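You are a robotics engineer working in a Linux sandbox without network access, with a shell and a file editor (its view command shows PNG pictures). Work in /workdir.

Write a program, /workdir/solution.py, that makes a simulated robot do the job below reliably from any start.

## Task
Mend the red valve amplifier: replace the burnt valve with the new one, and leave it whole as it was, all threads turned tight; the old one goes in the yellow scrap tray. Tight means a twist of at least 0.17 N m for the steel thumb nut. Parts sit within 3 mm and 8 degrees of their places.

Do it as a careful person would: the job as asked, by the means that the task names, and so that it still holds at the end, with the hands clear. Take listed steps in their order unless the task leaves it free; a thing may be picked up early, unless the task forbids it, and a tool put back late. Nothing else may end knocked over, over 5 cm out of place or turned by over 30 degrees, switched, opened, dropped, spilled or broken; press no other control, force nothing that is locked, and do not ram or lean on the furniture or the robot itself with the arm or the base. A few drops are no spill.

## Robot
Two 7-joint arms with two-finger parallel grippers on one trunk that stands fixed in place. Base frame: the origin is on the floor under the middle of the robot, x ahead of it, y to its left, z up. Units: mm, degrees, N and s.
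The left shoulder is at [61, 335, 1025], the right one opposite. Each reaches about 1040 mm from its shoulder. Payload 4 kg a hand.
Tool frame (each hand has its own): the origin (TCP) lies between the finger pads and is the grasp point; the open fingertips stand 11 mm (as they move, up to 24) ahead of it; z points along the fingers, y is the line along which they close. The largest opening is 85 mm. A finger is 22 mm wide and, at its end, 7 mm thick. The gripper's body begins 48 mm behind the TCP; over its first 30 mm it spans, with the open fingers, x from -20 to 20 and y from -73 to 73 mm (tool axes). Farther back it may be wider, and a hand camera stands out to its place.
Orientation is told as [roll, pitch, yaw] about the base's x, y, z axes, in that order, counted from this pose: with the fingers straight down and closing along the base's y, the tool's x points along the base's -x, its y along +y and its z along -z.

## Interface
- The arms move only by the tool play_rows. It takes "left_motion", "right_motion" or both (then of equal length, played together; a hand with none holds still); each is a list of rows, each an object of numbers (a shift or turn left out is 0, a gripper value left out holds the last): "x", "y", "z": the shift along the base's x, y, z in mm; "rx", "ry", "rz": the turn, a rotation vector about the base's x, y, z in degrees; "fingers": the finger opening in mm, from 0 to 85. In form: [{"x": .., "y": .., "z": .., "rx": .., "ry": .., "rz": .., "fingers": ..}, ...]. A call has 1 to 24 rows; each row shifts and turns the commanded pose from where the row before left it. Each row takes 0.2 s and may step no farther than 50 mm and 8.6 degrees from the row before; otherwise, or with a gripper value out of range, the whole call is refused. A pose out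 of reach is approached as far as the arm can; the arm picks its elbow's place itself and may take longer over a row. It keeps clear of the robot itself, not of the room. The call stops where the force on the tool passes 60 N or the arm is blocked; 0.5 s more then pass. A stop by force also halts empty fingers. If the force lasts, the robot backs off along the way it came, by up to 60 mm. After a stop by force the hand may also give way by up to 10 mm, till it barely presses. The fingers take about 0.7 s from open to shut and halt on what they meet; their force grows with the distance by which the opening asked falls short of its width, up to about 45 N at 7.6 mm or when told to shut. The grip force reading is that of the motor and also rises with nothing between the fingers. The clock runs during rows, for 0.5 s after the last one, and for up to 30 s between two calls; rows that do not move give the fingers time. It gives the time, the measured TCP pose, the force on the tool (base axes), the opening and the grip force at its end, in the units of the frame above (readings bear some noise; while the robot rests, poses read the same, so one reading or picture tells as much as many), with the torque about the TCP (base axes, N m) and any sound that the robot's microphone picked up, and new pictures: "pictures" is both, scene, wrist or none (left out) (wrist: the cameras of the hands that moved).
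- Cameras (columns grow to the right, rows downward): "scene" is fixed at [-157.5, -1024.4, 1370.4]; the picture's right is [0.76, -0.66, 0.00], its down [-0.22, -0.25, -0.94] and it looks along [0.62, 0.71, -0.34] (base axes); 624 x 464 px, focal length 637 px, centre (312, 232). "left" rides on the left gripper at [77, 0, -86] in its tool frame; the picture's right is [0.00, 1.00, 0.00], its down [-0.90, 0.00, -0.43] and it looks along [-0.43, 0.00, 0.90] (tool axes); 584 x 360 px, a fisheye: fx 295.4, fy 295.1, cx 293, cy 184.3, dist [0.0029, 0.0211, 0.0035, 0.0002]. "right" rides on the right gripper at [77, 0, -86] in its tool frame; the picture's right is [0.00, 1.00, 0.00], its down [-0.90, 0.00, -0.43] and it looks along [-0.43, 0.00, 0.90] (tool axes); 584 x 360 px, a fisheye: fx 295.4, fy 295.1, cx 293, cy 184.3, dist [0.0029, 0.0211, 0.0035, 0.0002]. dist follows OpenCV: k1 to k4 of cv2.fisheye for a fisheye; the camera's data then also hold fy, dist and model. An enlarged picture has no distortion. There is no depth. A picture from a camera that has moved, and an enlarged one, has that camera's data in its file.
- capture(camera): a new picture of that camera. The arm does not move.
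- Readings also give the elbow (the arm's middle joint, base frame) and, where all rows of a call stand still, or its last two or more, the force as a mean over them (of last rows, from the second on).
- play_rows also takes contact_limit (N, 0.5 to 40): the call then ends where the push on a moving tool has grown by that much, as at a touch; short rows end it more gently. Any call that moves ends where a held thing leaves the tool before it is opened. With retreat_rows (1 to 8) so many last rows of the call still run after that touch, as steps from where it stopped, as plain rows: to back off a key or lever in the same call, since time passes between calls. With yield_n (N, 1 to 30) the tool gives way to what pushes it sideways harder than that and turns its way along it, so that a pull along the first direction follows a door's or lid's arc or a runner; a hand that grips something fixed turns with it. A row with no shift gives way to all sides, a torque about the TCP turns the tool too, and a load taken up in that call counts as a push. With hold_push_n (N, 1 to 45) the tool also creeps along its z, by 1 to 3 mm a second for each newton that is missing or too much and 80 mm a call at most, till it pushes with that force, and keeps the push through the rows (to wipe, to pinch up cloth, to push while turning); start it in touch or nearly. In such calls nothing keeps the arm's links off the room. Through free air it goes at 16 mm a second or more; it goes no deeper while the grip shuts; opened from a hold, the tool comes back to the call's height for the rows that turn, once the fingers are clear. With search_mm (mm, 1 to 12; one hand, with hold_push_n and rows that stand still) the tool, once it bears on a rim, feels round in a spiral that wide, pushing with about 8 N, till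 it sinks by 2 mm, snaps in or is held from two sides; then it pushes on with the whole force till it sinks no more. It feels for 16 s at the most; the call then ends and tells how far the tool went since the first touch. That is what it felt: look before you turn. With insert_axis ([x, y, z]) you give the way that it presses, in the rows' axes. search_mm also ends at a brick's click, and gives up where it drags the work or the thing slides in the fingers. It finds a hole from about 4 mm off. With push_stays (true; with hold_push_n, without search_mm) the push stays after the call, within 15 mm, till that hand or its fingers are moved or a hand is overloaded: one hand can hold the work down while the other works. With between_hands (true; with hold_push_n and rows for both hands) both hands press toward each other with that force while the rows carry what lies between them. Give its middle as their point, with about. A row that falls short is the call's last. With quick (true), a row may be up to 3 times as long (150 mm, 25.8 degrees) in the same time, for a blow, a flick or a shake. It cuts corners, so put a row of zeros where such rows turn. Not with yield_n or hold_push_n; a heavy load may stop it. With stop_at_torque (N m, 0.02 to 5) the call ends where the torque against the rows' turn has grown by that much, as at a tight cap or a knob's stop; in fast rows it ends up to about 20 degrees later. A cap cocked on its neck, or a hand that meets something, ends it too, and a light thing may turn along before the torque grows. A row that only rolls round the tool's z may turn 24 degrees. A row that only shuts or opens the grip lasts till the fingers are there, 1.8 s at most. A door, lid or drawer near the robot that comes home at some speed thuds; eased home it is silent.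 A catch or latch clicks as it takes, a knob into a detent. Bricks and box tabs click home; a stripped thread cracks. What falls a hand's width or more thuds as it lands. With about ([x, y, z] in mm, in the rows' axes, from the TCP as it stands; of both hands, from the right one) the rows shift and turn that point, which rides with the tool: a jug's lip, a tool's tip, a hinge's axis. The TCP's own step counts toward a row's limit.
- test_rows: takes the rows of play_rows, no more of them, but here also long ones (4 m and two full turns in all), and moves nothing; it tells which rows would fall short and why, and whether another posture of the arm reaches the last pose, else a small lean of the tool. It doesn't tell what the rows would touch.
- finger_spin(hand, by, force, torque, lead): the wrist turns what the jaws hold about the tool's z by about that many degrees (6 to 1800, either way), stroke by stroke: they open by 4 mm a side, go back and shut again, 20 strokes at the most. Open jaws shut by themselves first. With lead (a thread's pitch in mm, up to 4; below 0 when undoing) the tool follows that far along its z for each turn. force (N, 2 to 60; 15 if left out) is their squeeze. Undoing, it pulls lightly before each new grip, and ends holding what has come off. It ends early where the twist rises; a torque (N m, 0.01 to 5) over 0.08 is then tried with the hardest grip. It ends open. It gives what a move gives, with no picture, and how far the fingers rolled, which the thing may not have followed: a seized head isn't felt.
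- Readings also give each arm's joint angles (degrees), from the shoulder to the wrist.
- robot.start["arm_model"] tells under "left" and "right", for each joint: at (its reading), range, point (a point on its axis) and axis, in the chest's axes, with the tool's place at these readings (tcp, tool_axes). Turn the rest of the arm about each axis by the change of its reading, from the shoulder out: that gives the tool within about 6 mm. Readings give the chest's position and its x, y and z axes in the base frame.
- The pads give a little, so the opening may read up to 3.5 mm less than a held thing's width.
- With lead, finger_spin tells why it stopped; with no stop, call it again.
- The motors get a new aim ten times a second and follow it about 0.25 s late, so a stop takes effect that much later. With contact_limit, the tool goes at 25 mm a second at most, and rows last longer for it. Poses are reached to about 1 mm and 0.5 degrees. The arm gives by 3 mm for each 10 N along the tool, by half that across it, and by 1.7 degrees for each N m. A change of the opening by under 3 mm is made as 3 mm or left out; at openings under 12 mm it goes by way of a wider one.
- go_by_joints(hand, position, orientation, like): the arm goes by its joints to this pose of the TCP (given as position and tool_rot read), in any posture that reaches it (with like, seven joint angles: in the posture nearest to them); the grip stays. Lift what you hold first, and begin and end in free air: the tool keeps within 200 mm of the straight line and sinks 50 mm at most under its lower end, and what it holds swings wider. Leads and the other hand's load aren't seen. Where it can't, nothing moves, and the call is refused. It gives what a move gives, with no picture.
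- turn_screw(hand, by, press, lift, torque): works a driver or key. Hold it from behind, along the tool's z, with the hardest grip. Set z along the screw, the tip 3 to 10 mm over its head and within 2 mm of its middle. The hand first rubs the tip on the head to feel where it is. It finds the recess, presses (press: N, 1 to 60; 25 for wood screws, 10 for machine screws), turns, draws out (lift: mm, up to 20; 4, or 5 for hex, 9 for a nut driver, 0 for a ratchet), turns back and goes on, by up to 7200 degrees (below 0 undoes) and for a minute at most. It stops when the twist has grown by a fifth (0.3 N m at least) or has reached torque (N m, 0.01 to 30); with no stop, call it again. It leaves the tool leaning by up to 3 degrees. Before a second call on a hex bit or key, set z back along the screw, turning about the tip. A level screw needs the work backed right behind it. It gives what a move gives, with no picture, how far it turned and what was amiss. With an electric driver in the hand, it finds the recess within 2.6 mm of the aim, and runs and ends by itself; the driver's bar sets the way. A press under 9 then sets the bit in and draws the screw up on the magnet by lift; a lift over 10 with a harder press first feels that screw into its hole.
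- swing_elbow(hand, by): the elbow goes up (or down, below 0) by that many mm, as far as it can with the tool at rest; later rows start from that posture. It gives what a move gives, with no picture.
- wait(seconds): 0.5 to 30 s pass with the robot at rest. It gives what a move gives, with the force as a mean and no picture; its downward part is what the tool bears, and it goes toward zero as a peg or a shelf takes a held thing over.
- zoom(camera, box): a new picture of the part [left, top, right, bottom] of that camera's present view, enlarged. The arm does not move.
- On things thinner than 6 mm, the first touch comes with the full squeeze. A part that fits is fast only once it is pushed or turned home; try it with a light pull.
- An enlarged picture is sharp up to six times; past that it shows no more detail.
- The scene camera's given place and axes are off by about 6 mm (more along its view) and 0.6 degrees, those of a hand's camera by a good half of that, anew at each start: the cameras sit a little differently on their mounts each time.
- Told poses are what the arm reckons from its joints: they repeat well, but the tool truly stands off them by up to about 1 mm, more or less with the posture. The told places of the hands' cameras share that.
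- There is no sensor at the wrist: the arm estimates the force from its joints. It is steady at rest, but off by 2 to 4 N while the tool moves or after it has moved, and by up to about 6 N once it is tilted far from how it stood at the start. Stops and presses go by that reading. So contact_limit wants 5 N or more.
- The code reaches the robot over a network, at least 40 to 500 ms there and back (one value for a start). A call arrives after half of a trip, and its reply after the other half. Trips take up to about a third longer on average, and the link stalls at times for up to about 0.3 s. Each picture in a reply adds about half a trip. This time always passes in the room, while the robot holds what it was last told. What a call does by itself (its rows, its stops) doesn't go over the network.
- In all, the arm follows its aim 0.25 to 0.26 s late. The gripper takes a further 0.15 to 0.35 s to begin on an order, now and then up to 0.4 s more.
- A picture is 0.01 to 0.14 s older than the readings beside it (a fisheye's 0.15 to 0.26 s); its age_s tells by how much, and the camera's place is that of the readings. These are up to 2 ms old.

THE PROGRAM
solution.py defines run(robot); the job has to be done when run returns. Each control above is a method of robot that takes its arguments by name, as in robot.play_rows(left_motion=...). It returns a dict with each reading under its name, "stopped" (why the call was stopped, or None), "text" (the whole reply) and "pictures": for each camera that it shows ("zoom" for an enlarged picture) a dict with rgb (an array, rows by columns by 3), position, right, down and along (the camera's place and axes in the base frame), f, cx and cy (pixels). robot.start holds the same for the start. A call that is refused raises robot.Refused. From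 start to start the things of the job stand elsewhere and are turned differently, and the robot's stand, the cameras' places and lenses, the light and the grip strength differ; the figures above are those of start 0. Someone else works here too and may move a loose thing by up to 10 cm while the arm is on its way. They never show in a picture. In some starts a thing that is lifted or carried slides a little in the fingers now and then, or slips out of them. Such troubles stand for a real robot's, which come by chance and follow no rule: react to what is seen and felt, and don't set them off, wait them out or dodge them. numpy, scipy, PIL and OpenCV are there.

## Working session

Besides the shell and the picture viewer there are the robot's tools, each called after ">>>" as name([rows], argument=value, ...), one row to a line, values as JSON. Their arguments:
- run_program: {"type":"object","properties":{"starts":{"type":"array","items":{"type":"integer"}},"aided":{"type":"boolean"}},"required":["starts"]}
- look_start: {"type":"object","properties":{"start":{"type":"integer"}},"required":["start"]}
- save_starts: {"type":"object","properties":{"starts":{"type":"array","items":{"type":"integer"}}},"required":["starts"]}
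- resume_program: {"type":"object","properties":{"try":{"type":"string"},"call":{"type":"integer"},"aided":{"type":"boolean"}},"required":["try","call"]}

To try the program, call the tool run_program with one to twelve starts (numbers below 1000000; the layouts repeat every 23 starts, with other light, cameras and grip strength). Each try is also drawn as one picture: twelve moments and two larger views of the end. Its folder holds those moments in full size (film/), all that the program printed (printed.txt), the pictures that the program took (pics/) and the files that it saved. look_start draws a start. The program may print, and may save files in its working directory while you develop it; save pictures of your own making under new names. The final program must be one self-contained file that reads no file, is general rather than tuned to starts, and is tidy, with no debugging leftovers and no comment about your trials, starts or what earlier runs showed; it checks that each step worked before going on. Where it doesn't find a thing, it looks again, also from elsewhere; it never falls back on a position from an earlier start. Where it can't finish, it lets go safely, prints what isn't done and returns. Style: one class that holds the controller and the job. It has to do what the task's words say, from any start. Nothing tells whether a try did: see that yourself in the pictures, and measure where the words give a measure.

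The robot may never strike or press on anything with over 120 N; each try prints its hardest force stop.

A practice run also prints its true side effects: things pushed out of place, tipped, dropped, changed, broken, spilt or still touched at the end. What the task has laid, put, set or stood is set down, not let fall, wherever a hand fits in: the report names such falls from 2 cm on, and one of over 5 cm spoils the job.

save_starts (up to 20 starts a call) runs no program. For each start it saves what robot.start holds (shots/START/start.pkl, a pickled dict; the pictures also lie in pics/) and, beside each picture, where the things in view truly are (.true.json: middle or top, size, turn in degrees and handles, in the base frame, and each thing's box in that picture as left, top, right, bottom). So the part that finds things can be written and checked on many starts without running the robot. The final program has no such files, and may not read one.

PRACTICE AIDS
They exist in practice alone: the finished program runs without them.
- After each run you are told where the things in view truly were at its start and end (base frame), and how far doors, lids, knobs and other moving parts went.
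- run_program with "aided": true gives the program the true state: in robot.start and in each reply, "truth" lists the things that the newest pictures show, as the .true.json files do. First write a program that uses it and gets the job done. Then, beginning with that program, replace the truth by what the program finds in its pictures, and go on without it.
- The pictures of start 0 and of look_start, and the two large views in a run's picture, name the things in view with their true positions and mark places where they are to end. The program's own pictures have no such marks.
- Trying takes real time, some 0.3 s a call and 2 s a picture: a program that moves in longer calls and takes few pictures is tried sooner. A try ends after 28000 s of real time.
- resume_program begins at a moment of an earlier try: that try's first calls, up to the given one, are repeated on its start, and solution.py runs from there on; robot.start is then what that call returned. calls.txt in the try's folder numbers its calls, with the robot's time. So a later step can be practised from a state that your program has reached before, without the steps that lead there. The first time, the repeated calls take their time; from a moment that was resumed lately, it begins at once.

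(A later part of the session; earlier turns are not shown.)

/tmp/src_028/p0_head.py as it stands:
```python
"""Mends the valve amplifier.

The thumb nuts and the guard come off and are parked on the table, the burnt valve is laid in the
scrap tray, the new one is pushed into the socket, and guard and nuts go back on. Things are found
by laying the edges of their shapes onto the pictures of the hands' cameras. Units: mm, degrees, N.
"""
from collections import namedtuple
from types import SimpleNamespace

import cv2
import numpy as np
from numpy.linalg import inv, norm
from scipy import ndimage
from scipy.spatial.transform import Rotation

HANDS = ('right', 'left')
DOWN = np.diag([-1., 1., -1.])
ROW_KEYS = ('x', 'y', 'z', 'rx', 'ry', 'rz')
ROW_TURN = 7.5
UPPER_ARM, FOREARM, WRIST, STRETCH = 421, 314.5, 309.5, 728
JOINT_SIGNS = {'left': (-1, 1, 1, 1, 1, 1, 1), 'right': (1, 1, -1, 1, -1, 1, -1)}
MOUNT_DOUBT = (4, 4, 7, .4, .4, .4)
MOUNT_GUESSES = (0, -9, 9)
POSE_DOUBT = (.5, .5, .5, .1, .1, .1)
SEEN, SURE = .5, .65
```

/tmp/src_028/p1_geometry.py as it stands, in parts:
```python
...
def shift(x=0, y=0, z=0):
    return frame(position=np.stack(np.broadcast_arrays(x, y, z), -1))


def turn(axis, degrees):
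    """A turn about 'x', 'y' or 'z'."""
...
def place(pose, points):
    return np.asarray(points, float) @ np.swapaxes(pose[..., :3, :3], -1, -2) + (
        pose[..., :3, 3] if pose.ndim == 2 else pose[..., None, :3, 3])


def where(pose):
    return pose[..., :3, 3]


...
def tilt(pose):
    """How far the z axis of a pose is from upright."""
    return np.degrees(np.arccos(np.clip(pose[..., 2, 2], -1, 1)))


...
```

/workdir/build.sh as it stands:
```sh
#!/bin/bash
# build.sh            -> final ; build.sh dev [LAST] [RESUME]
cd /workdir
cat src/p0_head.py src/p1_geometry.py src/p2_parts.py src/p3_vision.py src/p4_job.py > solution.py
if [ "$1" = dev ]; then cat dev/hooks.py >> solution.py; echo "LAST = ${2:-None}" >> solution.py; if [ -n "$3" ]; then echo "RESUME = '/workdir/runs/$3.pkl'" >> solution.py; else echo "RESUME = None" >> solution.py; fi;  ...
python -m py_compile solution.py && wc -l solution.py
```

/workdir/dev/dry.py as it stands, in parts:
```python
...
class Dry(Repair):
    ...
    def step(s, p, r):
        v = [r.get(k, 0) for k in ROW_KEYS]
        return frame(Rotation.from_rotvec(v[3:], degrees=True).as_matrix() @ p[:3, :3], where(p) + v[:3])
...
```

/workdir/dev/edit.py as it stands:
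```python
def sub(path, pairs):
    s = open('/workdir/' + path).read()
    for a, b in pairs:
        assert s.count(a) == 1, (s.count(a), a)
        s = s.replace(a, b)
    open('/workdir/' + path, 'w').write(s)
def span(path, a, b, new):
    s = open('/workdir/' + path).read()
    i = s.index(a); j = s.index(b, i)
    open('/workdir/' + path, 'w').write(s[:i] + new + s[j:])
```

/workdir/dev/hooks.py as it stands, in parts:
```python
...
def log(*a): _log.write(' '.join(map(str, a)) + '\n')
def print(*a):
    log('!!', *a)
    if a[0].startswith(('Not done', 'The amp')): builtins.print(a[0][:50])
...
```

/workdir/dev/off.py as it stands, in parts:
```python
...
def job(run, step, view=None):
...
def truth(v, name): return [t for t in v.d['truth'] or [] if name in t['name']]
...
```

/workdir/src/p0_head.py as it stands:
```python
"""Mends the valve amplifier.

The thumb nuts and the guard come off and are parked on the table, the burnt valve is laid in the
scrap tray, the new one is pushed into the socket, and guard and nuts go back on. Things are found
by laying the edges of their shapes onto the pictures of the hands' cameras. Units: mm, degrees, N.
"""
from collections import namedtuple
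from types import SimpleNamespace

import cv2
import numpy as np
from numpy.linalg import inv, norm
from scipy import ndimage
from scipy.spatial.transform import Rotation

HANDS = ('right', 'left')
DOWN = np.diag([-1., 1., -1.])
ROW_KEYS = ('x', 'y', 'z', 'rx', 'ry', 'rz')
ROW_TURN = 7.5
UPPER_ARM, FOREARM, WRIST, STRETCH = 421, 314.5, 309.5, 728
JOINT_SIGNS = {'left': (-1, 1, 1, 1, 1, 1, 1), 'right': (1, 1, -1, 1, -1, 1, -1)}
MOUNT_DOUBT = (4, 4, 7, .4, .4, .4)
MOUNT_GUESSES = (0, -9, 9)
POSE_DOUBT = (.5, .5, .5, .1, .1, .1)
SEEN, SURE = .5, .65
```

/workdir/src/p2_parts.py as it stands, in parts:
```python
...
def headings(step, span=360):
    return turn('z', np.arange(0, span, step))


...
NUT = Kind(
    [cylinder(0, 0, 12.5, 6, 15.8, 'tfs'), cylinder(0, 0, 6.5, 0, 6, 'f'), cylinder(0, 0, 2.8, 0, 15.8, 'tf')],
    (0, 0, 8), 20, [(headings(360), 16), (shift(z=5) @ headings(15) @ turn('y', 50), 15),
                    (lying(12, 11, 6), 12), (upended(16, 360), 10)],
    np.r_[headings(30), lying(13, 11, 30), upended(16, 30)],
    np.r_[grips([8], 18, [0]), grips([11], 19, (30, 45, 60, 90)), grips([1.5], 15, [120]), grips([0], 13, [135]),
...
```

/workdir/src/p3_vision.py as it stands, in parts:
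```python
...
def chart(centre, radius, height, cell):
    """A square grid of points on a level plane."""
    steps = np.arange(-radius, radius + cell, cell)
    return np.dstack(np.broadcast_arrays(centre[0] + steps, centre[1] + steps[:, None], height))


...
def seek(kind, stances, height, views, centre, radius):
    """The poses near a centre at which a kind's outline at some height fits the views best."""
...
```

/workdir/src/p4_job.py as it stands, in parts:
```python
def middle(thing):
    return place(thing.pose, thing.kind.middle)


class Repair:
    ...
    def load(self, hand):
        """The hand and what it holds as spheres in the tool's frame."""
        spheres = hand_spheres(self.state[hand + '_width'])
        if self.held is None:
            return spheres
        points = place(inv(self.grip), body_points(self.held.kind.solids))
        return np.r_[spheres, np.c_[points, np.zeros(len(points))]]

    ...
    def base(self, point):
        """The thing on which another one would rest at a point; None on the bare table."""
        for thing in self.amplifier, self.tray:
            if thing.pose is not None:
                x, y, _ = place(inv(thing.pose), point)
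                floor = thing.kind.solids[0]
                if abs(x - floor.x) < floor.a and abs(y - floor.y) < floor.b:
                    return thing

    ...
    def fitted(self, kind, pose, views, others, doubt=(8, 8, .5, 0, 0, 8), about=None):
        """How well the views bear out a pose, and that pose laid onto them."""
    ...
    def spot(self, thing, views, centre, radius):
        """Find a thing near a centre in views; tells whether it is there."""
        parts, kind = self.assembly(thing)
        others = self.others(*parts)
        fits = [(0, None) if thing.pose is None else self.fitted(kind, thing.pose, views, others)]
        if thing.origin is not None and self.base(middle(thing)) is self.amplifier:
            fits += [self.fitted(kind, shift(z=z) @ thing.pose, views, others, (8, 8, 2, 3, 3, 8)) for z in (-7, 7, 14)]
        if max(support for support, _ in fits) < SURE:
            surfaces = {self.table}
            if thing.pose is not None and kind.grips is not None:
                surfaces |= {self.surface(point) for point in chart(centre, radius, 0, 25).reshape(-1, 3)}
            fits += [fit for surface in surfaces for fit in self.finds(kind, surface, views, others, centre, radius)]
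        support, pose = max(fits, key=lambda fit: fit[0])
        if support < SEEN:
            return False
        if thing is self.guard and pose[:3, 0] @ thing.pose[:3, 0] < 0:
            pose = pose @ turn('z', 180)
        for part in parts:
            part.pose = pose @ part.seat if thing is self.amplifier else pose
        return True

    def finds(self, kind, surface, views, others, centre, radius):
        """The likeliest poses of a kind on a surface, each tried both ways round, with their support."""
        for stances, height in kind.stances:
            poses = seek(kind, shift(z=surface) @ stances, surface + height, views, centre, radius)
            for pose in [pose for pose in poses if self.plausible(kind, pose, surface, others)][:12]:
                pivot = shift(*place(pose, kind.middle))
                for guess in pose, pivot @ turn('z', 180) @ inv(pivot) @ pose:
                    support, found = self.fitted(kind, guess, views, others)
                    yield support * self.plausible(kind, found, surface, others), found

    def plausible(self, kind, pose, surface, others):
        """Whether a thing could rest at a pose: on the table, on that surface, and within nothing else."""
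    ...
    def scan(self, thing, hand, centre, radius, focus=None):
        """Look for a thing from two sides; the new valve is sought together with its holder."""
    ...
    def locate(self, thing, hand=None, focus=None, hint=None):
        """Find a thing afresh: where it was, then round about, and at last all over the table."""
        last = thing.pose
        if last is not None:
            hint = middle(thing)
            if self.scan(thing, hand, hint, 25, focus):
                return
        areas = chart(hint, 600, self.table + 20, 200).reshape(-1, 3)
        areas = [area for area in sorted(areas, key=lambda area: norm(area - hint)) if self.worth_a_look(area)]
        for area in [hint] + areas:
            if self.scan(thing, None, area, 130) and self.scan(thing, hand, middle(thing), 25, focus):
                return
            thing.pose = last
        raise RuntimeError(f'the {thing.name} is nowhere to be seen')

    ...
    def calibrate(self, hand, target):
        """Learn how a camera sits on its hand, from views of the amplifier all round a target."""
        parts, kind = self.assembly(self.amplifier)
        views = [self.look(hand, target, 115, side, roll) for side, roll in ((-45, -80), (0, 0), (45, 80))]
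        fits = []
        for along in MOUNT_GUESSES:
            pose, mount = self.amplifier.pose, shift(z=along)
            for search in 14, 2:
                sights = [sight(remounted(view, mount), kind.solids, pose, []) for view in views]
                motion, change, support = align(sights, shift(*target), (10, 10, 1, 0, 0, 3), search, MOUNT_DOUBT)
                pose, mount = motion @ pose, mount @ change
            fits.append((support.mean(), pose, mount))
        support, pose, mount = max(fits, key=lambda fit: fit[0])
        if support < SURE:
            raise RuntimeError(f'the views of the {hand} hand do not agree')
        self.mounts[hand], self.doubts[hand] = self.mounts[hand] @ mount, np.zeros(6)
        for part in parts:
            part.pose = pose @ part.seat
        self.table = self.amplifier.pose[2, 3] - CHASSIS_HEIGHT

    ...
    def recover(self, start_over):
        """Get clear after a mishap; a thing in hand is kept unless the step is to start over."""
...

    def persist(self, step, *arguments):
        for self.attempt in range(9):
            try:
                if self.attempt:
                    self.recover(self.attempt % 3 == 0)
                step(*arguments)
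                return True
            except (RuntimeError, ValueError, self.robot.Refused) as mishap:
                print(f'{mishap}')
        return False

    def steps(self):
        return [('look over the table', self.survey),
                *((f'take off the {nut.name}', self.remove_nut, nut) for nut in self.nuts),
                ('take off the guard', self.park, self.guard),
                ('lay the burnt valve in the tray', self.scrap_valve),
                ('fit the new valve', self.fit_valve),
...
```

```bash
cd /workdir && cat > /tmp/e.py <<'EOF'
exec(open('/workdir/dev/edit.py').read())
sub('src/p0_head.py', [("SEEN, SURE = .5, .65\n", "SEEN, AGREED, SURE = .5, .65, .68\n")])
sub('src/p4_job.py', [
("""        if support < SURE:
            raise RuntimeError(f'the views""", """        if support < AGREED:
            raise RuntimeError(f'the views"""),
('''        """The thing on which another one would rest at a point; None on the bare table."""
        for thing in self.amplifier, self.tray:
            if thing.pose is not None:
                x, y, _ = place(inv(thing.pose), point)
                floor = thing.kind.solids[0]
                if abs(x - floor.x) < floor.a and abs(y - floor.y) < floor.b:
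''', '''        """The thing on which another one would come to rest from a point; None on the bare table."""
        for thing in self.guard, self.amplifier, self.tray:
            if thing.pose is not None:
                x, y, z = place(inv(thing.pose), point)
                floor = thing.kind.solids[0]
                if abs(x - floor.x) < floor.a and abs(y - floor.y) < floor.b and z > floor.top:
'''),
("""for point in chart(centre, radius, 0, 25).reshape(-1, 3)}
            fits += [fit for surface in surfaces for fit in self.finds(kind, surface, views, others, centre, radius)]
        support, pose = max(fits, key=lambda fit: fit[0])
        if support < SEEN:
            return False
""", """for point in chart(centre, radius, self.table + 200, 25).reshape(-1, 3)}
            fits += [fit for surface in surfaces for fit in self.finds(kind, surface, views, others, centre, radius)]
        support, pose = max(fits, key=lambda fit: fit[0])
        if support < (SURE if kind is NUT and radius <= NEARBY else SEEN):
            return False
"""),
('''        """The likeliest poses of a kind on a surface, each tried both ways round, with their support."""
        for stances, height in kind.stances:
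            poses = seek(kind, shift(z=surface) @ stances, surface + height, views, centre, radius)
            for pose in [pose for pose in poses if self.plausible(kind, pose, surface, others)][:12]:
                pivot = shift(*place(pose, kind.middle))
                for guess in pose, pivot @ turn('z', 180) @ inv(pivot) @ pose:
                    support, found = self.fitted(kind, guess, views, others)
                    yield support * self.plausible(kind, found, surface, others), found
''', '''        """The likeliest poses of a kind on a surface with their support; the best are tried at more headings."""
        def tried(poses, angles):
            for pose in poses:
                pivot = shift(*place(pose, kind.middle))
                for guess in pivot @ turn('z', angles) @ inv(pivot) @ pose:
                    support, found = self.fitted(kind, guess, views, others)
                    yield support * self.plausible(kind, found, surface, others), found

        for stances, height in kind.stances:
            poses = seek(kind, shift(z=surface) @ stances, surface + height, views, centre, radius)
            poses = [pose for pose in poses if self.plausible(kind, pose, surface, others)][:12]
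            fits = sorted(tried(poses, [0, 180]), key=lambda fit: -fit[0])
            yield from fits
            if kind is NUT and len(stances) > 1:
                yield from tried([pose for support, pose in fits[:3] if support > .35], np.arange(20, 360, 20))
'''),
("if self.scan(thing, hand, hint, 25, focus):", "if self.scan(thing, hand, hint, NEARBY, focus):"),
("if self.scan(thing, None, area, 130) and self.scan(thing, hand, middle(thing), 25, focus):", "if self.scan(thing, None, area, ROUND_ABOUT) and self.scan(thing, hand, middle(thing), NEARBY, focus):"),
('''    def persist(self, step, *arguments):
        for self.attempt in range(9):
            try:
                if self.attempt:
                    self.recover(self.attempt % 3 == 0)
                step(*arguments)
                return True
            except (RuntimeError, ValueError, self.robot.Refused) as mishap:
                print(f'{mishap}')
        return False
''', '''    def persist(self, step, *arguments):
        """Try a step till it works; a slip is bad luck and does not count as a failed attempt."""
        self.attempt = 0
        for again in range(20):
            try:
                if again:
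                    self.recover(self.attempt in (3, 6))
                step(*arguments)
                return True
            except (RuntimeError, ValueError, self.robot.Refused) as mishap:
                print(mishap)
                self.attempt += 'slipped' not in str(mishap)
                if self.attempt == 9:
                    break
        return False
'''),
])
sub('src/p0_head.py', [("SEEN, AGREED, SURE = .5, .65, .68\n", "SEEN, AGREED, SURE = .5, .65, .68\nNEARBY, ROUND_ABOUT = 25, 130\n")])
EOF
python /tmp/e.py && cat > dev/nb2.py <<'EOF'
exec(open('/workdir/dev/off.py').read())
import re
cases=[('032_start142',55),('032_start142',67),('032_start142',79),('032_start146',42),('032_start146',50),('032_start146',59),('032_start146',81),('032_start139',29),('032_start141',44),('032_start141',54),('032_start141',63),('032_start141',95),('032_start141',119),('032_start143',60),('032_start151',29),('032_start151',33),('032_start140',31),('032_start148',28),('030_start123',34),('030_start123',48)]
for R,n in cases:
    l=next(l for l in open(f'/workdir/runs/{R}/log.txt') if re.search(rf'views \[{n}, ',l))
    m=re.match(r'  spot (.*) r(\d+) (\w+) views',l)
    vs=[load(R,n),load(R,n+1)]; j=job(R,1,vs[0]); j.hand=m[3]; j.doubts={h:(0,)*6 for h in HANDS}
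    thing=next(t for t in j.things if t.name==m[1]); thing.origin=thing.pose
    a,b=[v.pose for v in vs]
    # where the views look
    A=np.array([np.eye(3)-np.outer(p[:3,2],p[:3,2]) for p in (a,b)]); c=np.linalg.solve(A.sum(0),A[0]@where(a)+A[1]@where(b))
    if int(m[2])==25: c=middle(thing)
    sup=[]; f=j.fitted; j.fitted=lambda *a,**k:(lambda r:(sup.append(r[0]),r)[1])(f(*a,**k))
    t=time.time(); ok=j.spot(thing,vs,c,int(m[2]))
    T=[t for t in truth(vs[1],'thumb nut')]
    T=min(T,key=lambda t:norm(np.array(t['centre'])-c)) if T else None
    print(R,n,m[2],ok,np.round(sorted(sup)[-2:],2),'truth off centre',T and round(norm((np.array(T['centre'])-c)[:2])),'err',ok and T and round(norm(middle(thing)-T['centre']),1),round(tilt(thing.pose)),T and T['tilt'],'cpu',round(time.time()-t,1),len(sup))
EOF
python dev/nb2.py
```

```text
032_start142 55 25 False [0.62 0.63] truth off centre 65 err False 1 180 cpu 9.0 182
032_start142 67 25 False [0.6  0.63] truth off centre 88 err False 90 180 cpu 9.4 187
032_start142 79 25 False [0.59 0.66] truth off centre 85 err False 90 180 cpu 7.9 168
032_start146 42 25 True [0.8 0.8] truth off centre 13 err 0.8 90 90 cpu 12.6 237
032_start146 50 25 True [0.83 0.83] truth off centre 5 err 0.6 90 90 cpu 13.5 253
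032_start146 59 25 True [0.85 0.85] truth off centre 40 err 0.9 90 90 cpu 7.5 165
032_start146 81 130 True [0.59 0.6 ] truth off centre 40 err 0.7 90 90 cpu 10.2 187
032_start139 29 25 True [0.87 0.87] truth off centre 12 err 0.3 90 90 cpu 11.8 187
032_start141 44 25 True [0.81 0.85] truth off centre 35 err 0.3 90 90 cpu 11.9 253
032_start141 54 130 True [0.51 0.51] truth off centre 131 err 206.2 90 0 cpu 10.4 214
032_start141 63 130 True [0.52 0.56] truth off centre 63 err 1.0 90 90 cpu 13.8 265
032_start141 95 130 True [0.55 0.69] truth off centre 161 err 140.1 90 0 cpu 13.3 219
032_start141 119 25 False [0.63 0.63] truth off centre 36 err False 0 0 cpu 7.7 183
032_start143 60 25 False [0.53 0.53] truth off centre 104 err False 0 180 cpu 8.6 159
032_start151 29 25 False [0.58 0.6 ] truth off centre 73 err False 0 0 cpu 6.7 148
032_start151 33 25 False [0.55 0.56] truth off centre 81 err False 90 0 cpu 6.8 134
032_start140 31 130 True [0.66 0.67] truth off centre 109 err 7.6 0 0 cpu 12.4 209
032_start148 28 130 True [0.53 0.56] truth off centre 55 err 7.2 0 0 cpu 13.7 248
030_start123 34 25 True [0.89 0.89] truth off centre 17 err 0.4 90 90 cpu 10.7 189
030_start123 48 130 False [0.37 0.41] truth off centre 254 err False 0 90 cpu 10.7 236
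```

```bash
cd /workdir && mv dev/extra.py dev/extra_drops.py.off && ./build.sh dev && tail -5 solution.py
```

```text
1475 solution.py
    try: j.run()
    except Exception: log('!! CRASH', traceback.format_exc()); builtins.print('CRASH')
    log('end', j.state['time_s'], 'wall', round(time.time() - j.t0))
LAST = None
RESUME = None
```

>>> run_program(starts=[76,85,92,109,160,162,164,167,171,175,179,182], aided=true)

```text
start 76: the program ran to its end; ended at 838 s after 392 calls; force stops 0; side effects: amp guard is still touched; picture: runs/033_start76/film.png
truly, at the start (base frame, mm): red valve amplifier middle [627.0, 45.0, 799.0], turned -75.0 degrees; black valve guard middle [599.0, 37.0, 840.0], turned -75.0 degrees; small valve middle [583.0, 95.0, 828.0], turned -75.0 degrees; small valve middle [593.0, 57.0, 828.0], turned -75.0 degrees; new valve middle [549.0, -308.0, 766.0], turned 8.0 degrees; steel thumb nut middle [566.0, 159.0, 807.0], turned -75.0 degrees; steel thumb nut middle [632.0, -84.0, 807.0], turned -75.0 degrees; burnt valve middle [611.0, -7.0, 837.0], turned -75.0 degrees; yellow scrap tray top [871.0, 203.0, 754.0], turned -72.0 degrees; wooden valve holder middle [662.0, -257.0, 762.0], turned -101.0 degrees
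truly, at the end (base frame, mm): red valve amplifier middle [627.0, 45.0, 799.0], turned -75.0 degrees; black valve guard middle [599.0, 39.0, 940.0], turned -75.0 degrees; small valve middle [583.0, 95.0, 828.0], turned -75.0 degrees; small valve middle [593.0, 57.0, 828.0], turned -75.0 degrees; new valve middle [611.0, -7.0, 837.0], turned 24.0 degrees; steel thumb nut middle [539.0, 371.0, 758.0], turned -5.0 degrees; steel thumb nut middle [644.0, -432.0, 758.0], turned -6.0 degrees; burnt valve middle [870.0, 202.0, 770.0], turned 48.0 degrees; yellow scrap tray top [871.0, 203.0, 754.0], turned -72.0 degrees; blue cloth middle [668.0, 310.0, 771.0], its own corners [[555.0, 290.0, 751.0], [659.0, 310.0, 751.0], [793.0, 383.0, 752.0], [630.0, 268.0, 754.0]], 18% lying open; wooden valve holder middle [662.0, -257.0, 762.0], turned -101.0 degrees; yellow scrap tray middle [871.0, 203.0, 765.0], turned -72.0 degrees
CRASH

start 85: the program ran to its end; ended at 869 s after 437 calls; force stops 0; side effects: none; picture: runs/033_start85/film.png
truly, at the start (base frame, mm): red valve amplifier middle [698.0, -111.0, 799.0], turned -103.0 degrees; black valve guard middle [669.0, -104.0, 840.0], turned -103.0 degrees; small valve middle [683.0, -46.0, 828.0], turned -103.0 degrees; small valve middle [674.0, -85.0, 828.0], turned -103.0 degrees; new valve middle [577.0, -404.0, 766.0], turned -162.0 degrees; steel thumb nut middle [697.0, 19.0, 807.0], turned -103.0 degrees; steel thumb nut middle [641.0, -227.0, 807.0], turned -103.0 degrees; burnt valve middle [659.0, -149.0, 837.0], turned -103.0 degrees; yellow scrap tray top [854.0, 168.0, 754.0], turned -101.0 degrees; blue cloth middle [668.0, 260.0, 771.0], its own corners [[555.0, 240.0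, 751.0], [659.0, 260.0, 751.0], [793.0, 333.0, 752.0], [630.0, 218.0, 754.0]], 18% lying open
truly, at the end (base frame, mm): red valve amplifier middle [698.0, -111.0, 799.0], turned -103.0 degrees; black valve guard middle [670.0, -104.0, 840.0], turned -103.0 degrees; small valve middle [683.0, -46.0, 828.0], turned -103.0 degrees; small valve middle [674.0, -85.0, 828.0], turned -103.0 degrees; new valve middle [659.0, -149.0, 837.0], turned 27.0 degrees; steel thumb nut middle [574.0, 109.0, 758.0], turned -97.0 degrees; steel thumb nut middle [615.0, -546.0, 758.0], turned -50.0 degrees; yellow scrap tray top [854.0, 168.0, 754.0], turned -101.0 degrees; wooden valve holder middle [655.0, -361.0, 762.0], turned -103.0 degrees; blue cloth middle [668.0, 260.0, 771.0], its own corners [[555.0, 240.0, 751.0], [659.0, 260.0, 751.0], [793.0, 333.0, 752.0], [630.0, 218.0, 754.0]], 18% lying open
CRASH

start 92: the program ran to its end; ended at 1515 s after 585 calls; force stops 0; side effects: none; picture: runs/033_start92/film.png
truly, at the start (base frame, mm): red valve amplifier middle [650.0, -24.0, 799.0], turned -92.0 degrees; black valve guard middle [620.0, -23.0, 840.0], turned -92.0 degrees; small valve middle [622.0, 37.0, 828.0], turned -92.0 degrees; small valve middle [621.0, -3.0, 828.0], turned -92.0 degrees; new valve middle [769.0, -408.0, 766.0], turned -32.0 degrees; steel thumb nut middle [625.0, 103.0, 807.0], turned -92.0 degrees; steel thumb nut middle [616.0, -149.0, 807.0], turned -92.0 degrees; burnt valve middle [619.0, -69.0, 837.0], turned -92.0 degrees; yellow scrap tray top [930.0, 194.0, 754.0], turned -111.0 degrees; wooden valve holder middle [699.0, -344.0, 762.0], turned -97.0 degrees
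truly, at the end (base frame, mm): red valve amplifier middle [649.0, -24.0, 799.0], turned -92.0 degrees; black valve guard middle [621.0, -22.0, 840.0], turned -92.0 degrees; small valve middle [622.0, 37.0, 828.0], turned -92.0 degrees; small valve middle [621.0, -3.0, 828.0], turned -92.0 degrees; new valve middle [618.0, -69.0, 837.0], turned 139.0 degrees; steel thumb nut middle [624.0, 103.0, 807.0], turned -127.0 degrees; steel thumb nut middle [616.0, -149.0, 807.0], turned -127.0 degrees; burnt valve middle [934.0, 197.0, 770.0], turned 82.0 degrees; yellow scrap tray top [930.0, 194.0, 754.0], turned -111.0 degrees; wooden valve holder middle [699.0, -344.0, 762.0], turned -97.0 degrees; blue cloth middle [718.0, 260.0, 771.0], its own corners [[605.0, 240.0, 751.0], [709.0, 260.0, 751.0], [843.0, 333.0, 752.0], [680.0, 218.0, 754.0]], 18% lying open
The amplifier is mended.

start 109: the program ran to its end; ended at 1370 s after 613 calls; force stops 0; side effects: none; picture: runs/033_start109/film.png
truly, at the start (base frame, mm): red valve amplifier middle [650.0, -113.0, 799.0], turned -79.0 degrees; black valve guard middle [621.0, -119.0, 840.0], turned -79.0 degrees; small valve middle [617.0, -99.0, 828.0], turned -79.0 degrees; new valve middle [671.0, -358.0, 766.0], turned -103.0 degrees; steel thumb nut middle [597.0, 5.0, 807.0], turned -79.0 degrees; steel thumb nut middle [645.0, -242.0, 807.0], turned -79.0 degrees; burnt valve middle [630.0, -164.0, 837.0], turned -79.0 degrees; yellow scrap tray top [871.0, 195.0, 754.0], turned -68.0 degrees; blue cloth middle [668.0, 260.0, 771.0], its own corners [[555.0, 240.0, 751.0], [659.0, 260.0, 751.0], [793.0, 333.0, 752.0], [630.0, 218.0, 754.0]], 18% lying open; wooden valve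 holder middle [621.0, -348.0, 762.0], turned -81.0 degrees
truly, at the end (base frame, mm): red valve amplifier middle [650.0, -113.0, 799.0], turned -79.0 degrees; black valve guard middle [621.0, -117.0, 840.0], turned -79.0 degrees; new valve middle [629.0, -164.0, 837.0], turned -80.0 degrees; steel thumb nut middle [597.0, 5.0, 807.0], turned -111.0 degrees; steel thumb nut middle [645.0, -242.0, 807.0], turned -111.0 degrees; burnt valve middle [869.0, 194.0, 770.0], turned 46.0 degrees; yellow scrap tray top [871.0, 195.0, 754.0], turned -68.0 degrees; wooden valve holder middle [591.0, -348.0, 762.0], turned -81.0 degrees; blue cloth middle [668.0, 260.0, 771.0], its own corners [[555.0, 240.0, 751.0], [659.0, 260.0, 751.0], [793.0, 333.0, 752.0], [630.0, 218.0, 754.0]], 18% lying open
The amplifier is mended.

start 160: the program ran to its end; ended at 1551 s after 608 calls; force stops 0; side effects: none; picture: runs/033_start160/film.png
truly, at the start (base frame, mm): red valve amplifier middle [630.0, 48.0, 799.0], turned -75.0 degrees; black valve guard middle [601.0, 40.0, 840.0], turned -75.0 degrees; small valve middle [586.0, 98.0, 828.0], turned -75.0 degrees; small valve middle [596.0, 60.0, 828.0], turned -75.0 degrees; new valve middle [684.0, -282.0, 766.0], turned -21.0 degrees; steel thumb nut middle [569.0, 162.0, 807.0], turned -75.0 degrees; steel thumb nut middle [634.0, -81.0, 807.0], turned -75.0 degrees; burnt valve middle [613.0, -4.0, 837.0], turned -75.0 degrees; yellow scrap tray top [872.0, 170.0, 754.0], turned -100.0 degrees; wooden valve holder middle [648.0, -319.0, 762.0], turned -116.0 degrees; blue cloth middle [668.0, 310.0, 771.0], its own corners [[555.0, 290.0, 751.0], [659.0, 310.0, 751.0], [793.0, 383.0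, 752.0], [630.0, 268.0, 754.0]], 18% lying open
truly, at the end (base frame, mm): red valve amplifier middle [630.0, 48.0, 799.0], turned -75.0 degrees; black valve guard middle [601.0, 40.0, 840.0], turned -75.0 degrees; small valve middle [586.0, 98.0, 828.0], turned -75.0 degrees; small valve middle [596.0, 60.0, 828.0], turned -75.0 degrees; new valve middle [613.0, -4.0, 837.0], turned -81.0 degrees; steel thumb nut middle [569.0, 162.0, 807.0], turned -109.0 degrees; steel thumb nut middle [634.0, -81.0, 807.0], turned -109.0 degrees; burnt valve middle [873.0, 170.0, 770.0], turned 44.0 degrees; yellow scrap tray top [872.0, 170.0, 754.0], turned -100.0 degrees; wooden valve holder middle [633.0, -345.0, 762.0], turned -116.0 degrees; blue cloth middle [668.0, 310.0, 771.0], its own corners [[555.0, 290.0, 751.0], [659.0, 310.0, 751.0], [793.0, 383.0, 752.0], [630.0, 268.0, 754.0]], 18% lying open
The amplifier is mended.

start 162: the program ran to its end; ended at 1519 s after 609 calls; force stops 0; side effects: none; picture: runs/033_start162/film.png
truly, at the start (base frame, mm): red valve amplifier middle [690.0, 45.0, 799.0], turned -89.0 degrees; black valve guard middle [661.0, 44.0, 840.0], turned -89.0 degrees; small valve middle [660.0, 104.0, 828.0], turned -89.0 degrees; small valve middle [661.0, 64.0, 828.0], turned -89.0 degrees; new valve middle [675.0, -198.0, 766.0], turned -11.0 degrees; steel thumb nut middle [659.0, 170.0, 807.0], turned -89.0 degrees; steel thumb nut middle [663.0, -82.0, 807.0], turned -89.0 degrees; burnt valve middle [662.0, -2.0, 837.0], turned -89.0 degrees; yellow scrap tray top [940.0, 254.0, 754.0], turned -100.0 degrees; wooden valve holder middle [653.0, -244.0, 762.0], turned -109.0 degrees
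truly, at the end (base frame, mm): red valve amplifier middle [690.0, 45.0, 799.0], turned -89.0 degrees; black valve guard middle [662.0, 44.0, 840.0], turned -89.0 degrees; small valve middle [661.0, 64.0, 828.0], turned -89.0 degrees; new valve middle [662.0, -2.0, 837.0], turned -88.0 degrees; steel thumb nut middle [659.0, 170.0, 807.0], turned -122.0 degrees; steel thumb nut middle [663.0, -82.0, 807.0], turned -122.0 degrees; burnt valve middle [939.0, 250.0, 770.0], turned 56.0 degrees; yellow scrap tray top [940.0, 254.0, 754.0], turned -100.0 degrees; blue cloth middle [718.0, 360.0, 771.0], its own corners [[605.0, 340.0, 751.0], [709.0, 360.0, 751.0], [843.0, 433.0, 752.0], [680.0, 318.0, 754.0]], 18% lying open; wooden valve holder middle [639.0, -270.0, 762.0], turned -109.0 degrees
The amplifier is mended.

start 164: the program ran to its end; ended at 365 s after 153 calls; force stops 0; side effects: none; picture: runs/033_start164/film.png
truly, at the start (base frame, mm): red valve amplifier middle [627.0, 31.0, 799.0], turned -105.0 degrees; black valve guard middle [599.0, 38.0, 840.0], turned -105.0 degrees; small valve middle [614.0, 96.0, 828.0], turned -105.0 degrees; small valve middle [604.0, 58.0, 828.0], turned -105.0 degrees; new valve middle [713.0, -328.0, 766.0], turned -173.0 degrees; steel thumb nut middle [631.0, 160.0, 807.0], turned -105.0 degrees; steel thumb nut middle [566.0, -83.0, 807.0], turned -105.0 degrees; burnt valve middle [587.0, -6.0, 837.0], turned -105.0 degrees; yellow scrap tray top [871.0, 199.0, 754.0], turned -85.0 degrees; blue cloth middle [668.0, 310.0, 771.0], its own corners [[555.0, 290.0, 751.0], [659.0, 310.0, 751.0], [793.0, 383.0, 752.0], [630.0, 268.0, 754.0]], 18% lying open; wooden valve holder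 middle [622.0, -283.0, 762.0], turned -85.0 degrees
truly, at the end (base frame, mm): red valve amplifier middle [627.0, 31.0, 799.0], turned -105.0 degrees; black valve guard middle [599.0, 38.0, 840.0], turned -105.0 degrees; new valve middle [713.0, -328.0, 766.0], turned -173.0 degrees; steel thumb nut middle [631.0, 160.0, 807.0], turned -105.0 degrees; steel thumb nut middle [545.0, -281.0, 758.0], turned -52.0 degrees; yellow scrap tray top [871.0, 199.0, 754.0], turned -85.0 degrees; wooden valve holder middle [622.0, -283.0, 762.0], turned -85.0 degrees; blue cloth middle [668.0, 310.0, 771.0], its own corners [[555.0, 290.0, 751.0], [659.0, 310.0, 751.0], [793.0, 383.0, 752.0], [630.0, 268.0, 754.0]], 18% lying open
CRASH

start 167: the program ran to its end; ended at 843 s after 416 calls; force stops 0; side effects: amp guard is still touched; picture: runs/033_start167/film.png
truly, at the start (base frame, mm): red valve amplifier middle [605.0, 7.0, 799.0], turned -79.0 degrees; black valve guard middle [576.0, 2.0, 840.0], turned -79.0 degrees; small valve middle [565.0, 61.0, 828.0], turned -79.0 degrees; small valve middle [572.0, 21.0, 828.0], turned -79.0 degrees; new valve middle [697.0, -208.0, 766.0], turned -92.0 degrees; steel thumb nut middle [552.0, 125.0, 807.0], turned -79.0 degrees; steel thumb nut middle [601.0, -122.0, 807.0], turned -79.0 degrees; burnt valve middle [585.0, -43.0, 837.0], turned -79.0 degrees; yellow scrap tray top [893.0, 279.0, 754.0], turned -98.0 degrees; blue cloth middle [668.0, 360.0, 771.0], its own corners [[555.0, 340.0, 751.0], [659.0, 360.0, 751.0], [793.0, 433.0, 752.0], [630.0, 318.0, 754.0]], 18% lying open
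truly, at the end (base frame, mm): red valve amplifier middle [605.0, 7.0, 799.0], turned -79.0 degrees; black valve guard middle [763.0, -478.0, 794.0], turned -122.0 degrees; small valve middle [565.0, 61.0, 828.0], turned -79.0 degrees; small valve middle [572.0, 21.0, 828.0], turned -79.0 degrees; new valve middle [585.0, -43.0, 837.0], turned 176.0 degrees; steel thumb nut middle [516.0, 262.0, 758.0], turned -36.0 degrees; steel thumb nut middle [587.0, -403.0, 758.0], turned -37.0 degrees; burnt valve middle [892.0, 276.0, 770.0], turned 58.0 degrees; yellow scrap tray top [893.0, 279.0, 754.0], turned -98.0 degrees; wooden valve holder middle [620.0, -249.0, 762.0], turned -90.0 degrees; blue cloth middle [668.0, 360.0, 771.0], its own corners [[555.0, 340.0, 751.0], [659.0, 360.0, 751.0], [793.0, 433.0, 752.0], [630.0, 318.0, 754.0]], 18% lying open
CRASH

start 171: the program ran to its end; ended at 1418 s after 597 calls; force stops 0; side effects: none; picture: runs/033_start171/film.png
truly, at the start (base frame, mm): red valve amplifier middle [551.0, -392.0, 799.0], turned -143.0 degrees; black valve guard middle [533.0, -369.0, 840.0], turned -143.0 degrees; small valve middle [580.0, -332.0, 828.0], turned -143.0 degrees; small valve middle [548.0, -357.0, 828.0], turned -143.0 degrees; new valve middle [374.0, -622.0, 765.0], turned -25.0 degrees; steel thumb nut middle [633.0, -292.0, 807.0], turned -143.0 degrees; steel thumb nut middle [433.0, -445.0, 807.0], turned -143.0 degrees; burnt valve middle [496.0, -397.0, 837.0], turned -143.0 degrees; yellow scrap tray top [900.0, -427.0, 754.0], turned -146.0 degrees; wooden valve holder middle [324.0, -609.0, 762.0], turned -117.0 degrees
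truly, at the end (base frame, mm): red valve amplifier middle [550.0, -392.0, 799.0], turned -143.0 degrees; black valve guard middle [534.0, -369.0, 840.0], turned -143.0 degrees; small valve middle [580.0, -332.0, 828.0], turned -143.0 degrees; small valve middle [548.0, -356.0, 828.0], turned -143.0 degrees; new valve middle [496.0, -397.0, 837.0], turned 98.0 degrees; steel thumb nut middle [633.0, -292.0, 807.0], turned -149.0 degrees; steel thumb nut middle [432.0, -445.0, 807.0], turned -154.0 degrees; burnt valve middle [898.0, -430.0, 770.0], turned -118.0 degrees; yellow scrap tray top [900.0, -427.0, 754.0], turned -146.0 degrees; wooden valve holder middle [298.0, -594.0, 762.0], turned -117.0 degrees; blue cloth middle [798.0, -217.0, 771.0], its own corners [[704.0, -151.0, 751.0], [791.0, -211.0, 751.0], [938.0, -255.0, 752.0], [741.0, -220.0, 754.0]], 18% lying open
The amplifier is mended.

start 175: the program ran to its end; ended at 765 s after 383 calls; force stops 0; side effects: amp guard is still touched; picture: runs/033_start175/film.png
truly, at the start (base frame, mm): red valve amplifier middle [638.0, -21.0, 799.0], turned -82.0 degrees; black valve guard middle [609.0, -25.0, 840.0], turned -82.0 degrees; small valve middle [600.0, 34.0, 828.0], turned -82.0 degrees; small valve middle [606.0, -6.0, 828.0], turned -82.0 degrees; new valve middle [682.0, -286.0, 803.0], turned -122.0 degrees; steel thumb nut middle [590.0, 99.0, 807.0], turned -82.0 degrees; steel thumb nut middle [627.0, -150.0, 807.0], turned -82.0 degrees; burnt valve middle [615.0, -71.0, 837.0], turned -82.0 degrees; yellow scrap tray top [883.0, 192.0, 754.0], turned -83.0 degrees; wooden valve holder middle [682.0, -286.0, 762.0], turned -122.0 degrees
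truly, at the end (base frame, mm): red valve amplifier middle [638.0, -21.0, 799.0], turned -82.0 degrees; black valve guard middle [600.0, -503.0, 794.0], turned -138.0 degrees; small valve middle [600.0, 34.0, 828.0], turned -82.0 degrees; small valve middle [606.0, -6.0, 828.0], turned -82.0 degrees; new valve middle [615.0, -71.0, 837.0], turned -107.0 degrees; steel thumb nut middle [547.0, 199.0, 758.0], turned -37.0 degrees; steel thumb nut middle [583.0, -395.0, 758.0], turned -37.0 degrees; burnt valve middle [883.0, 190.0, 770.0], turned 56.0 degrees; yellow scrap tray top [884.0, 192.0, 754.0], turned -83.0 degrees; wooden valve holder middle [682.0, -286.0, 762.0], turned -122.0 degrees; blue cloth middle [668.0, 310.0, 771.0], its own corners [[555.0, 290.0, 751.0], [659.0, 310.0, 751.0], [793.0, 383.0, 752.0], [630.0, 268.0, 754.0]], 18% lying open
CRASH

start 179: the program ran to its end; ended at 1459 s after 596 calls; force stops 0; side effects: none; picture: runs/033_start179/film.png
truly, at the start (base frame, mm): red valve amplifier middle [482.0, -395.0, 799.0], turned -145.0 degrees; black valve guard middle [465.0, -371.0, 840.0], turned -145.0 degrees; small valve middle [514.0, -337.0, 828.0], turned -145.0 degrees; small valve middle [481.0, -360.0, 828.0], turned -145.0 degrees; new valve middle [302.0, -655.0, 766.0], turned 140.0 degrees; steel thumb nut middle [568.0, -299.0, 807.0], turned -145.0 degrees; steel thumb nut middle [361.0, -443.0, 807.0], turned -145.0 degrees; burnt valve middle [427.0, -398.0, 837.0], turned -145.0 degrees; yellow scrap tray top [780.0, -400.0, 754.0], turned -136.0 degrees; blue cloth middle [762.0, -182.0, 771.0], its own corners [[669.0, -116.0, 751.0], [756.0, -176.0, 751.0], [902.0, -219.0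, 752.0], [706.0, -185.0, 754.0]], 18% lying open; wooden valve holder middle [351.0, -586.0, 762.0], turned -165.0 degrees
truly, at the end (base frame, mm): red valve amplifier middle [482.0, -396.0, 799.0], turned -145.0 degrees; black valve guard middle [466.0, -372.0, 840.0], turned -145.0 degrees; small valve middle [514.0, -337.0, 828.0], turned -145.0 degrees; small valve middle [481.0, -360.0, 828.0], turned -145.0 degrees; new valve middle [427.0, -398.0, 837.0], turned 126.0 degrees; steel thumb nut middle [568.0, -299.0, 807.0], turned -150.0 degrees; steel thumb nut middle [361.0, -444.0, 807.0], turned -149.0 degrees; burnt valve middle [785.0, -399.0, 770.0], turned -173.0 degrees; yellow scrap tray top [780.0, -400.0, 754.0], turned -136.0 degrees; wooden valve holder middle [351.0, -586.0, 762.0], turned -165.0 degrees; yellow scrap tray middle [780.0, -400.0, 765.0], turned -136.0 degrees; blue cloth middle [762.0, -182.0, 771.0], its own corners [[669.0, -116.0, 751.0], [756.0, -176.0, 751.0], [902.0, -219.0, 752.0], [706.0, -185.0, 754.0]], 18% lying open
The amplifier is mended.

start 182: the program ran to its end; ended at 1468 s after 575 calls; force stops 0; side effects: none; picture: runs/033_start182/film.png
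truly, at the start (base frame, mm): red valve amplifier middle [643.0, -3.0, 799.0], turned -95.0 degrees; black valve guard middle [614.0, 0.0, 840.0], turned -95.0 degrees; small valve middle [618.0, 59.0, 828.0], turned -95.0 degrees; small valve middle [615.0, 20.0, 828.0], turned -95.0 degrees; new valve middle [656.0, -262.0, 803.0], turned -103.0 degrees; steel thumb nut middle [624.0, 125.0, 807.0], turned -95.0 degrees; steel thumb nut middle [603.0, -126.0, 807.0], turned -95.0 degrees; burnt valve middle [610.0, -46.0, 837.0], turned -95.0 degrees; yellow scrap tray top [872.0, 245.0, 754.0], turned -70.0 degrees; wooden valve holder middle [656.0, -262.0, 762.0], turned -103.0 degrees
truly, at the end (base frame, mm): red valve amplifier middle [643.0, -3.0, 799.0], turned -95.0 degrees; black valve guard middle [614.0, 0.0, 840.0], turned -94.0 degrees; small valve middle [618.0, 60.0, 828.0], turned -95.0 degrees; small valve middle [615.0, 20.0, 828.0], turned -95.0 degrees; new valve middle [610.0, -46.0, 837.0], turned -81.0 degrees; steel thumb nut middle [624.0, 125.0, 807.0], turned -130.0 degrees; steel thumb nut middle [603.0, -126.0, 807.0], turned -130.0 degrees; burnt valve middle [870.0, 243.0, 770.0], turned 45.0 degrees; yellow scrap tray top [872.0, 245.0, 754.0], turned -70.0 degrees; blue cloth middle [668.0, 310.0, 771.0], its own corners [[555.0, 290.0, 751.0], [659.0, 310.0, 751.0], [793.0, 383.0, 752.0], [630.0, 268.0, 754.0]], 18% lying open; wooden valve holder middle [656.0, -262.0, 762.0], turned -103.0 degrees
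The amplifier is mended.
```

```bash
cd /workdir; for k in 76 85 164 167 175; do echo "--- $k"; tail -32 runs/033_start$k/log.txt | cut -c1-220; done
```

```text
--- 76
    r = super().lower(*a, **k); log('  lowered', s.held.name, round(s.too_high(r), 1), where(r), 'joints', np.round(s.state[s.hand + '_joint angles']), 't', s.state['time_s']); return r
  File "solution.py", line 1071, in lower
    self.check(base, where(goal))
    ~~~~~~~~~~^^^^^^^^^^^^^^^^^^^
  File "solution.py", line 1431, in check
    try: super().check(thing, target)
         ~~~~~~~~~~~~~^^^^^^^^^^^^^^^
  File "solution.py", line 877, in check
    raise RuntimeError(f'the {thing.name} seems to have been moved')
RuntimeError: the amplifier seems to have been moved

During handling of the above exception, another exception occurred:

Traceback (most recent call last):
  File "solution.py", line 1471, in run
    try: j.run()
         ~~~~~^^
  File "solution.py", line 1356, in run
    while steps and self.persist(*steps[0][1:]):
                    ~~~~~~~~~~~~^^^^^^^^^^^^^^^
  File "solution.py", line 1450, in persist
    return super().persist(step, *a)
           ~~~~~~~~~~~~~~~^^^^^^^^^^
  File "solution.py", line 1333, in persist
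    print(mishap)
    ~~~~~^^^^^^^^
  File "solution.py", line 1373, in print
    if a[0].startswith(('Not done', 'The amp')): builtins.print(a[0][:50])
       ^^^^^^^^^^^^^^^
AttributeError: 'RuntimeError' object has no attribute 'startswith'

end 837.5 wall 960
--- 85
           ~~~~~~~~~^^^^^^^^^^^^^^^^^^^^^^^^^^^^^^^^^^^^^^^^^^^^^^^^^^^^^^^^^^^^^^^^^^^^^^^^
  File "solution.py", line 621, in play
    stopped = self.call('play_rows', **{self.hand + '_motion': rows[first:first + 24]}, **options)['stopped']
              ~~~~~~~~~^^^^^^^^^^^^^^^^^^^^^^^^^^^^^^^^^^^^^^^^^^^^^^^^^^^^^^^^^^^^^^^^^^^^^^^^^^^
  File "solution.py", line 1387, in call
    try: r = super().call(control, **a)
             ~~~~~~~~~~~~^^^^^^^^^^^^^^
  File "solution.py", line 615, in call
    raise RuntimeError(f'the {thing.name} slipped out of the fingers')
RuntimeError: the right thumb nut slipped out of the fingers

During handling of the above exception, another exception occurred:

Traceback (most recent call last):
  File "solution.py", line 1471, in run
    try: j.run()
         ~~~~~^^
  File "solution.py", line 1356, in run
    while steps and self.persist(*steps[0][1:]):
                    ~~~~~~~~~~~~^^^^^^^^^^^^^^^
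  File "solution.py", line 1450, in persist
    return super().persist(step, *a)
           ~~~~~~~~~~~~~~~^^^^^^^^^^
  File "solution.py", line 1333, in persist
    print(mishap)
    ~~~~~^^^^^^^^
  File "solution.py", line 1373, in print
    if a[0].startswith(('Not done', 'The amp')): builtins.print(a[0][:50])
       ^^^^^^^^^^^^^^^
AttributeError: 'RuntimeError' object has no attribute 'startswith'

end 868.8 wall 984
--- 164
                       ~~~~~~~~~^^^^^^
  File "solution.py", line 621, in play
    stopped = self.call('play_rows', **{self.hand + '_motion': rows[first:first + 24]}, **options)['stopped']
              ~~~~~~~~~^^^^^^^^^^^^^^^^^^^^^^^^^^^^^^^^^^^^^^^^^^^^^^^^^^^^^^^^^^^^^^^^^^^^^^^^^^^
  File "solution.py", line 1387, in call
    try: r = super().call(control, **a)
             ~~~~~~~~~~~~^^^^^^^^^^^^^^
  File "solution.py", line 615, in call
    raise RuntimeError(f'the {thing.name} slipped out of the fingers')
RuntimeError: the right thumb nut slipped out of the fingers

During handling of the above exception, another exception occurred:

Traceback (most recent call last):
  File "solution.py", line 1471, in run
    try: j.run()
         ~~~~~^^
  File "solution.py", line 1356, in run
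    while steps and self.persist(*steps[0][1:]):
                    ~~~~~~~~~~~~^^^^^^^^^^^^^^^
  File "solution.py", line 1450, in persist
    return super().persist(step, *a)
           ~~~~~~~~~~~~~~~^^^^^^^^^^
  File "solution.py", line 1333, in persist
    print(mishap)
    ~~~~~^^^^^^^^
  File "solution.py", line 1373, in print
    if a[0].startswith(('Not done', 'The amp')): builtins.print(a[0][:50])
       ^^^^^^^^^^^^^^^
AttributeError: 'RuntimeError' object has no attribute 'startswith'

end 364.9 wall 443
--- 167
    ~~~~~~~~~^^^^^^^^^^^^
  File "solution.py", line 1419, in take
    super().take(thing, aim)
    ~~~~~~~~~~~~^^^^^^^^^^^^
  File "solution.py", line 1018, in take
    self.grasp(thing, hand, thing.pose @ spin @ grip)
    ~~~~~~~~~~^^^^^^^^^^^^^^^^^^^^^^^^^^^^^^^^^^^^^^^
  File "solution.py", line 1033, in grasp
    raise RuntimeError(f'the fingers met something on their way down to the {thing.name}')
RuntimeError: the fingers met something on their way down to the guard

During handling of the above exception, another exception occurred:

Traceback (most recent call last):
  File "solution.py", line 1471, in run
    try: j.run()
         ~~~~~^^
  File "solution.py", line 1356, in run
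    while steps and self.persist(*steps[0][1:]):
                    ~~~~~~~~~~~~^^^^^^^^^^^^^^^
  File "solution.py", line 1450, in persist
    return super().persist(step, *a)
           ~~~~~~~~~~~~~~~^^^^^^^^^^
  File "solution.py", line 1333, in persist
    print(mishap)
    ~~~~~^^^^^^^^
  File "solution.py", line 1373, in print
    if a[0].startswith(('Not done', 'The amp')): builtins.print(a[0][:50])
       ^^^^^^^^^^^^^^^
AttributeError: 'RuntimeError' object has no attribute 'startswith'

end 842.7 wall 1005
--- 175
    ~~~~~~~~~^^^^^^^^^^^^
  File "solution.py", line 1419, in take
    super().take(thing, aim)
    ~~~~~~~~~~~~^^^^^^^^^^^^
  File "solution.py", line 1018, in take
    self.grasp(thing, hand, thing.pose @ spin @ grip)
    ~~~~~~~~~~^^^^^^^^^^^^^^^^^^^^^^^^^^^^^^^^^^^^^^^
  File "solution.py", line 1033, in grasp
    raise RuntimeError(f'the fingers met something on their way down to the {thing.name}')
RuntimeError: the fingers met something on their way down to the guard

During handling of the above exception, another exception occurred:

Traceback (most recent call last):
  File "solution.py", line 1471, in run
    try: j.run()
         ~~~~~^^
  File "solution.py", line 1356, in run
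    while steps and self.persist(*steps[0][1:]):
                    ~~~~~~~~~~~~^^^^^^^^^^^^^^^
  File "solution.py", line 1450, in persist
    return super().persist(step, *a)
           ~~~~~~~~~~~~~~~^^^^^^^^^^
  File "solution.py", line 1333, in persist
    print(mishap)
    ~~~~~^^^^^^^^
  File "solution.py", line 1373, in print
    if a[0].startswith(('Not done', 'The amp')): builtins.print(a[0][:50])
       ^^^^^^^^^^^^^^^
AttributeError: 'RuntimeError' object has no attribute 'startswith'

end 765.4 wall 899
```

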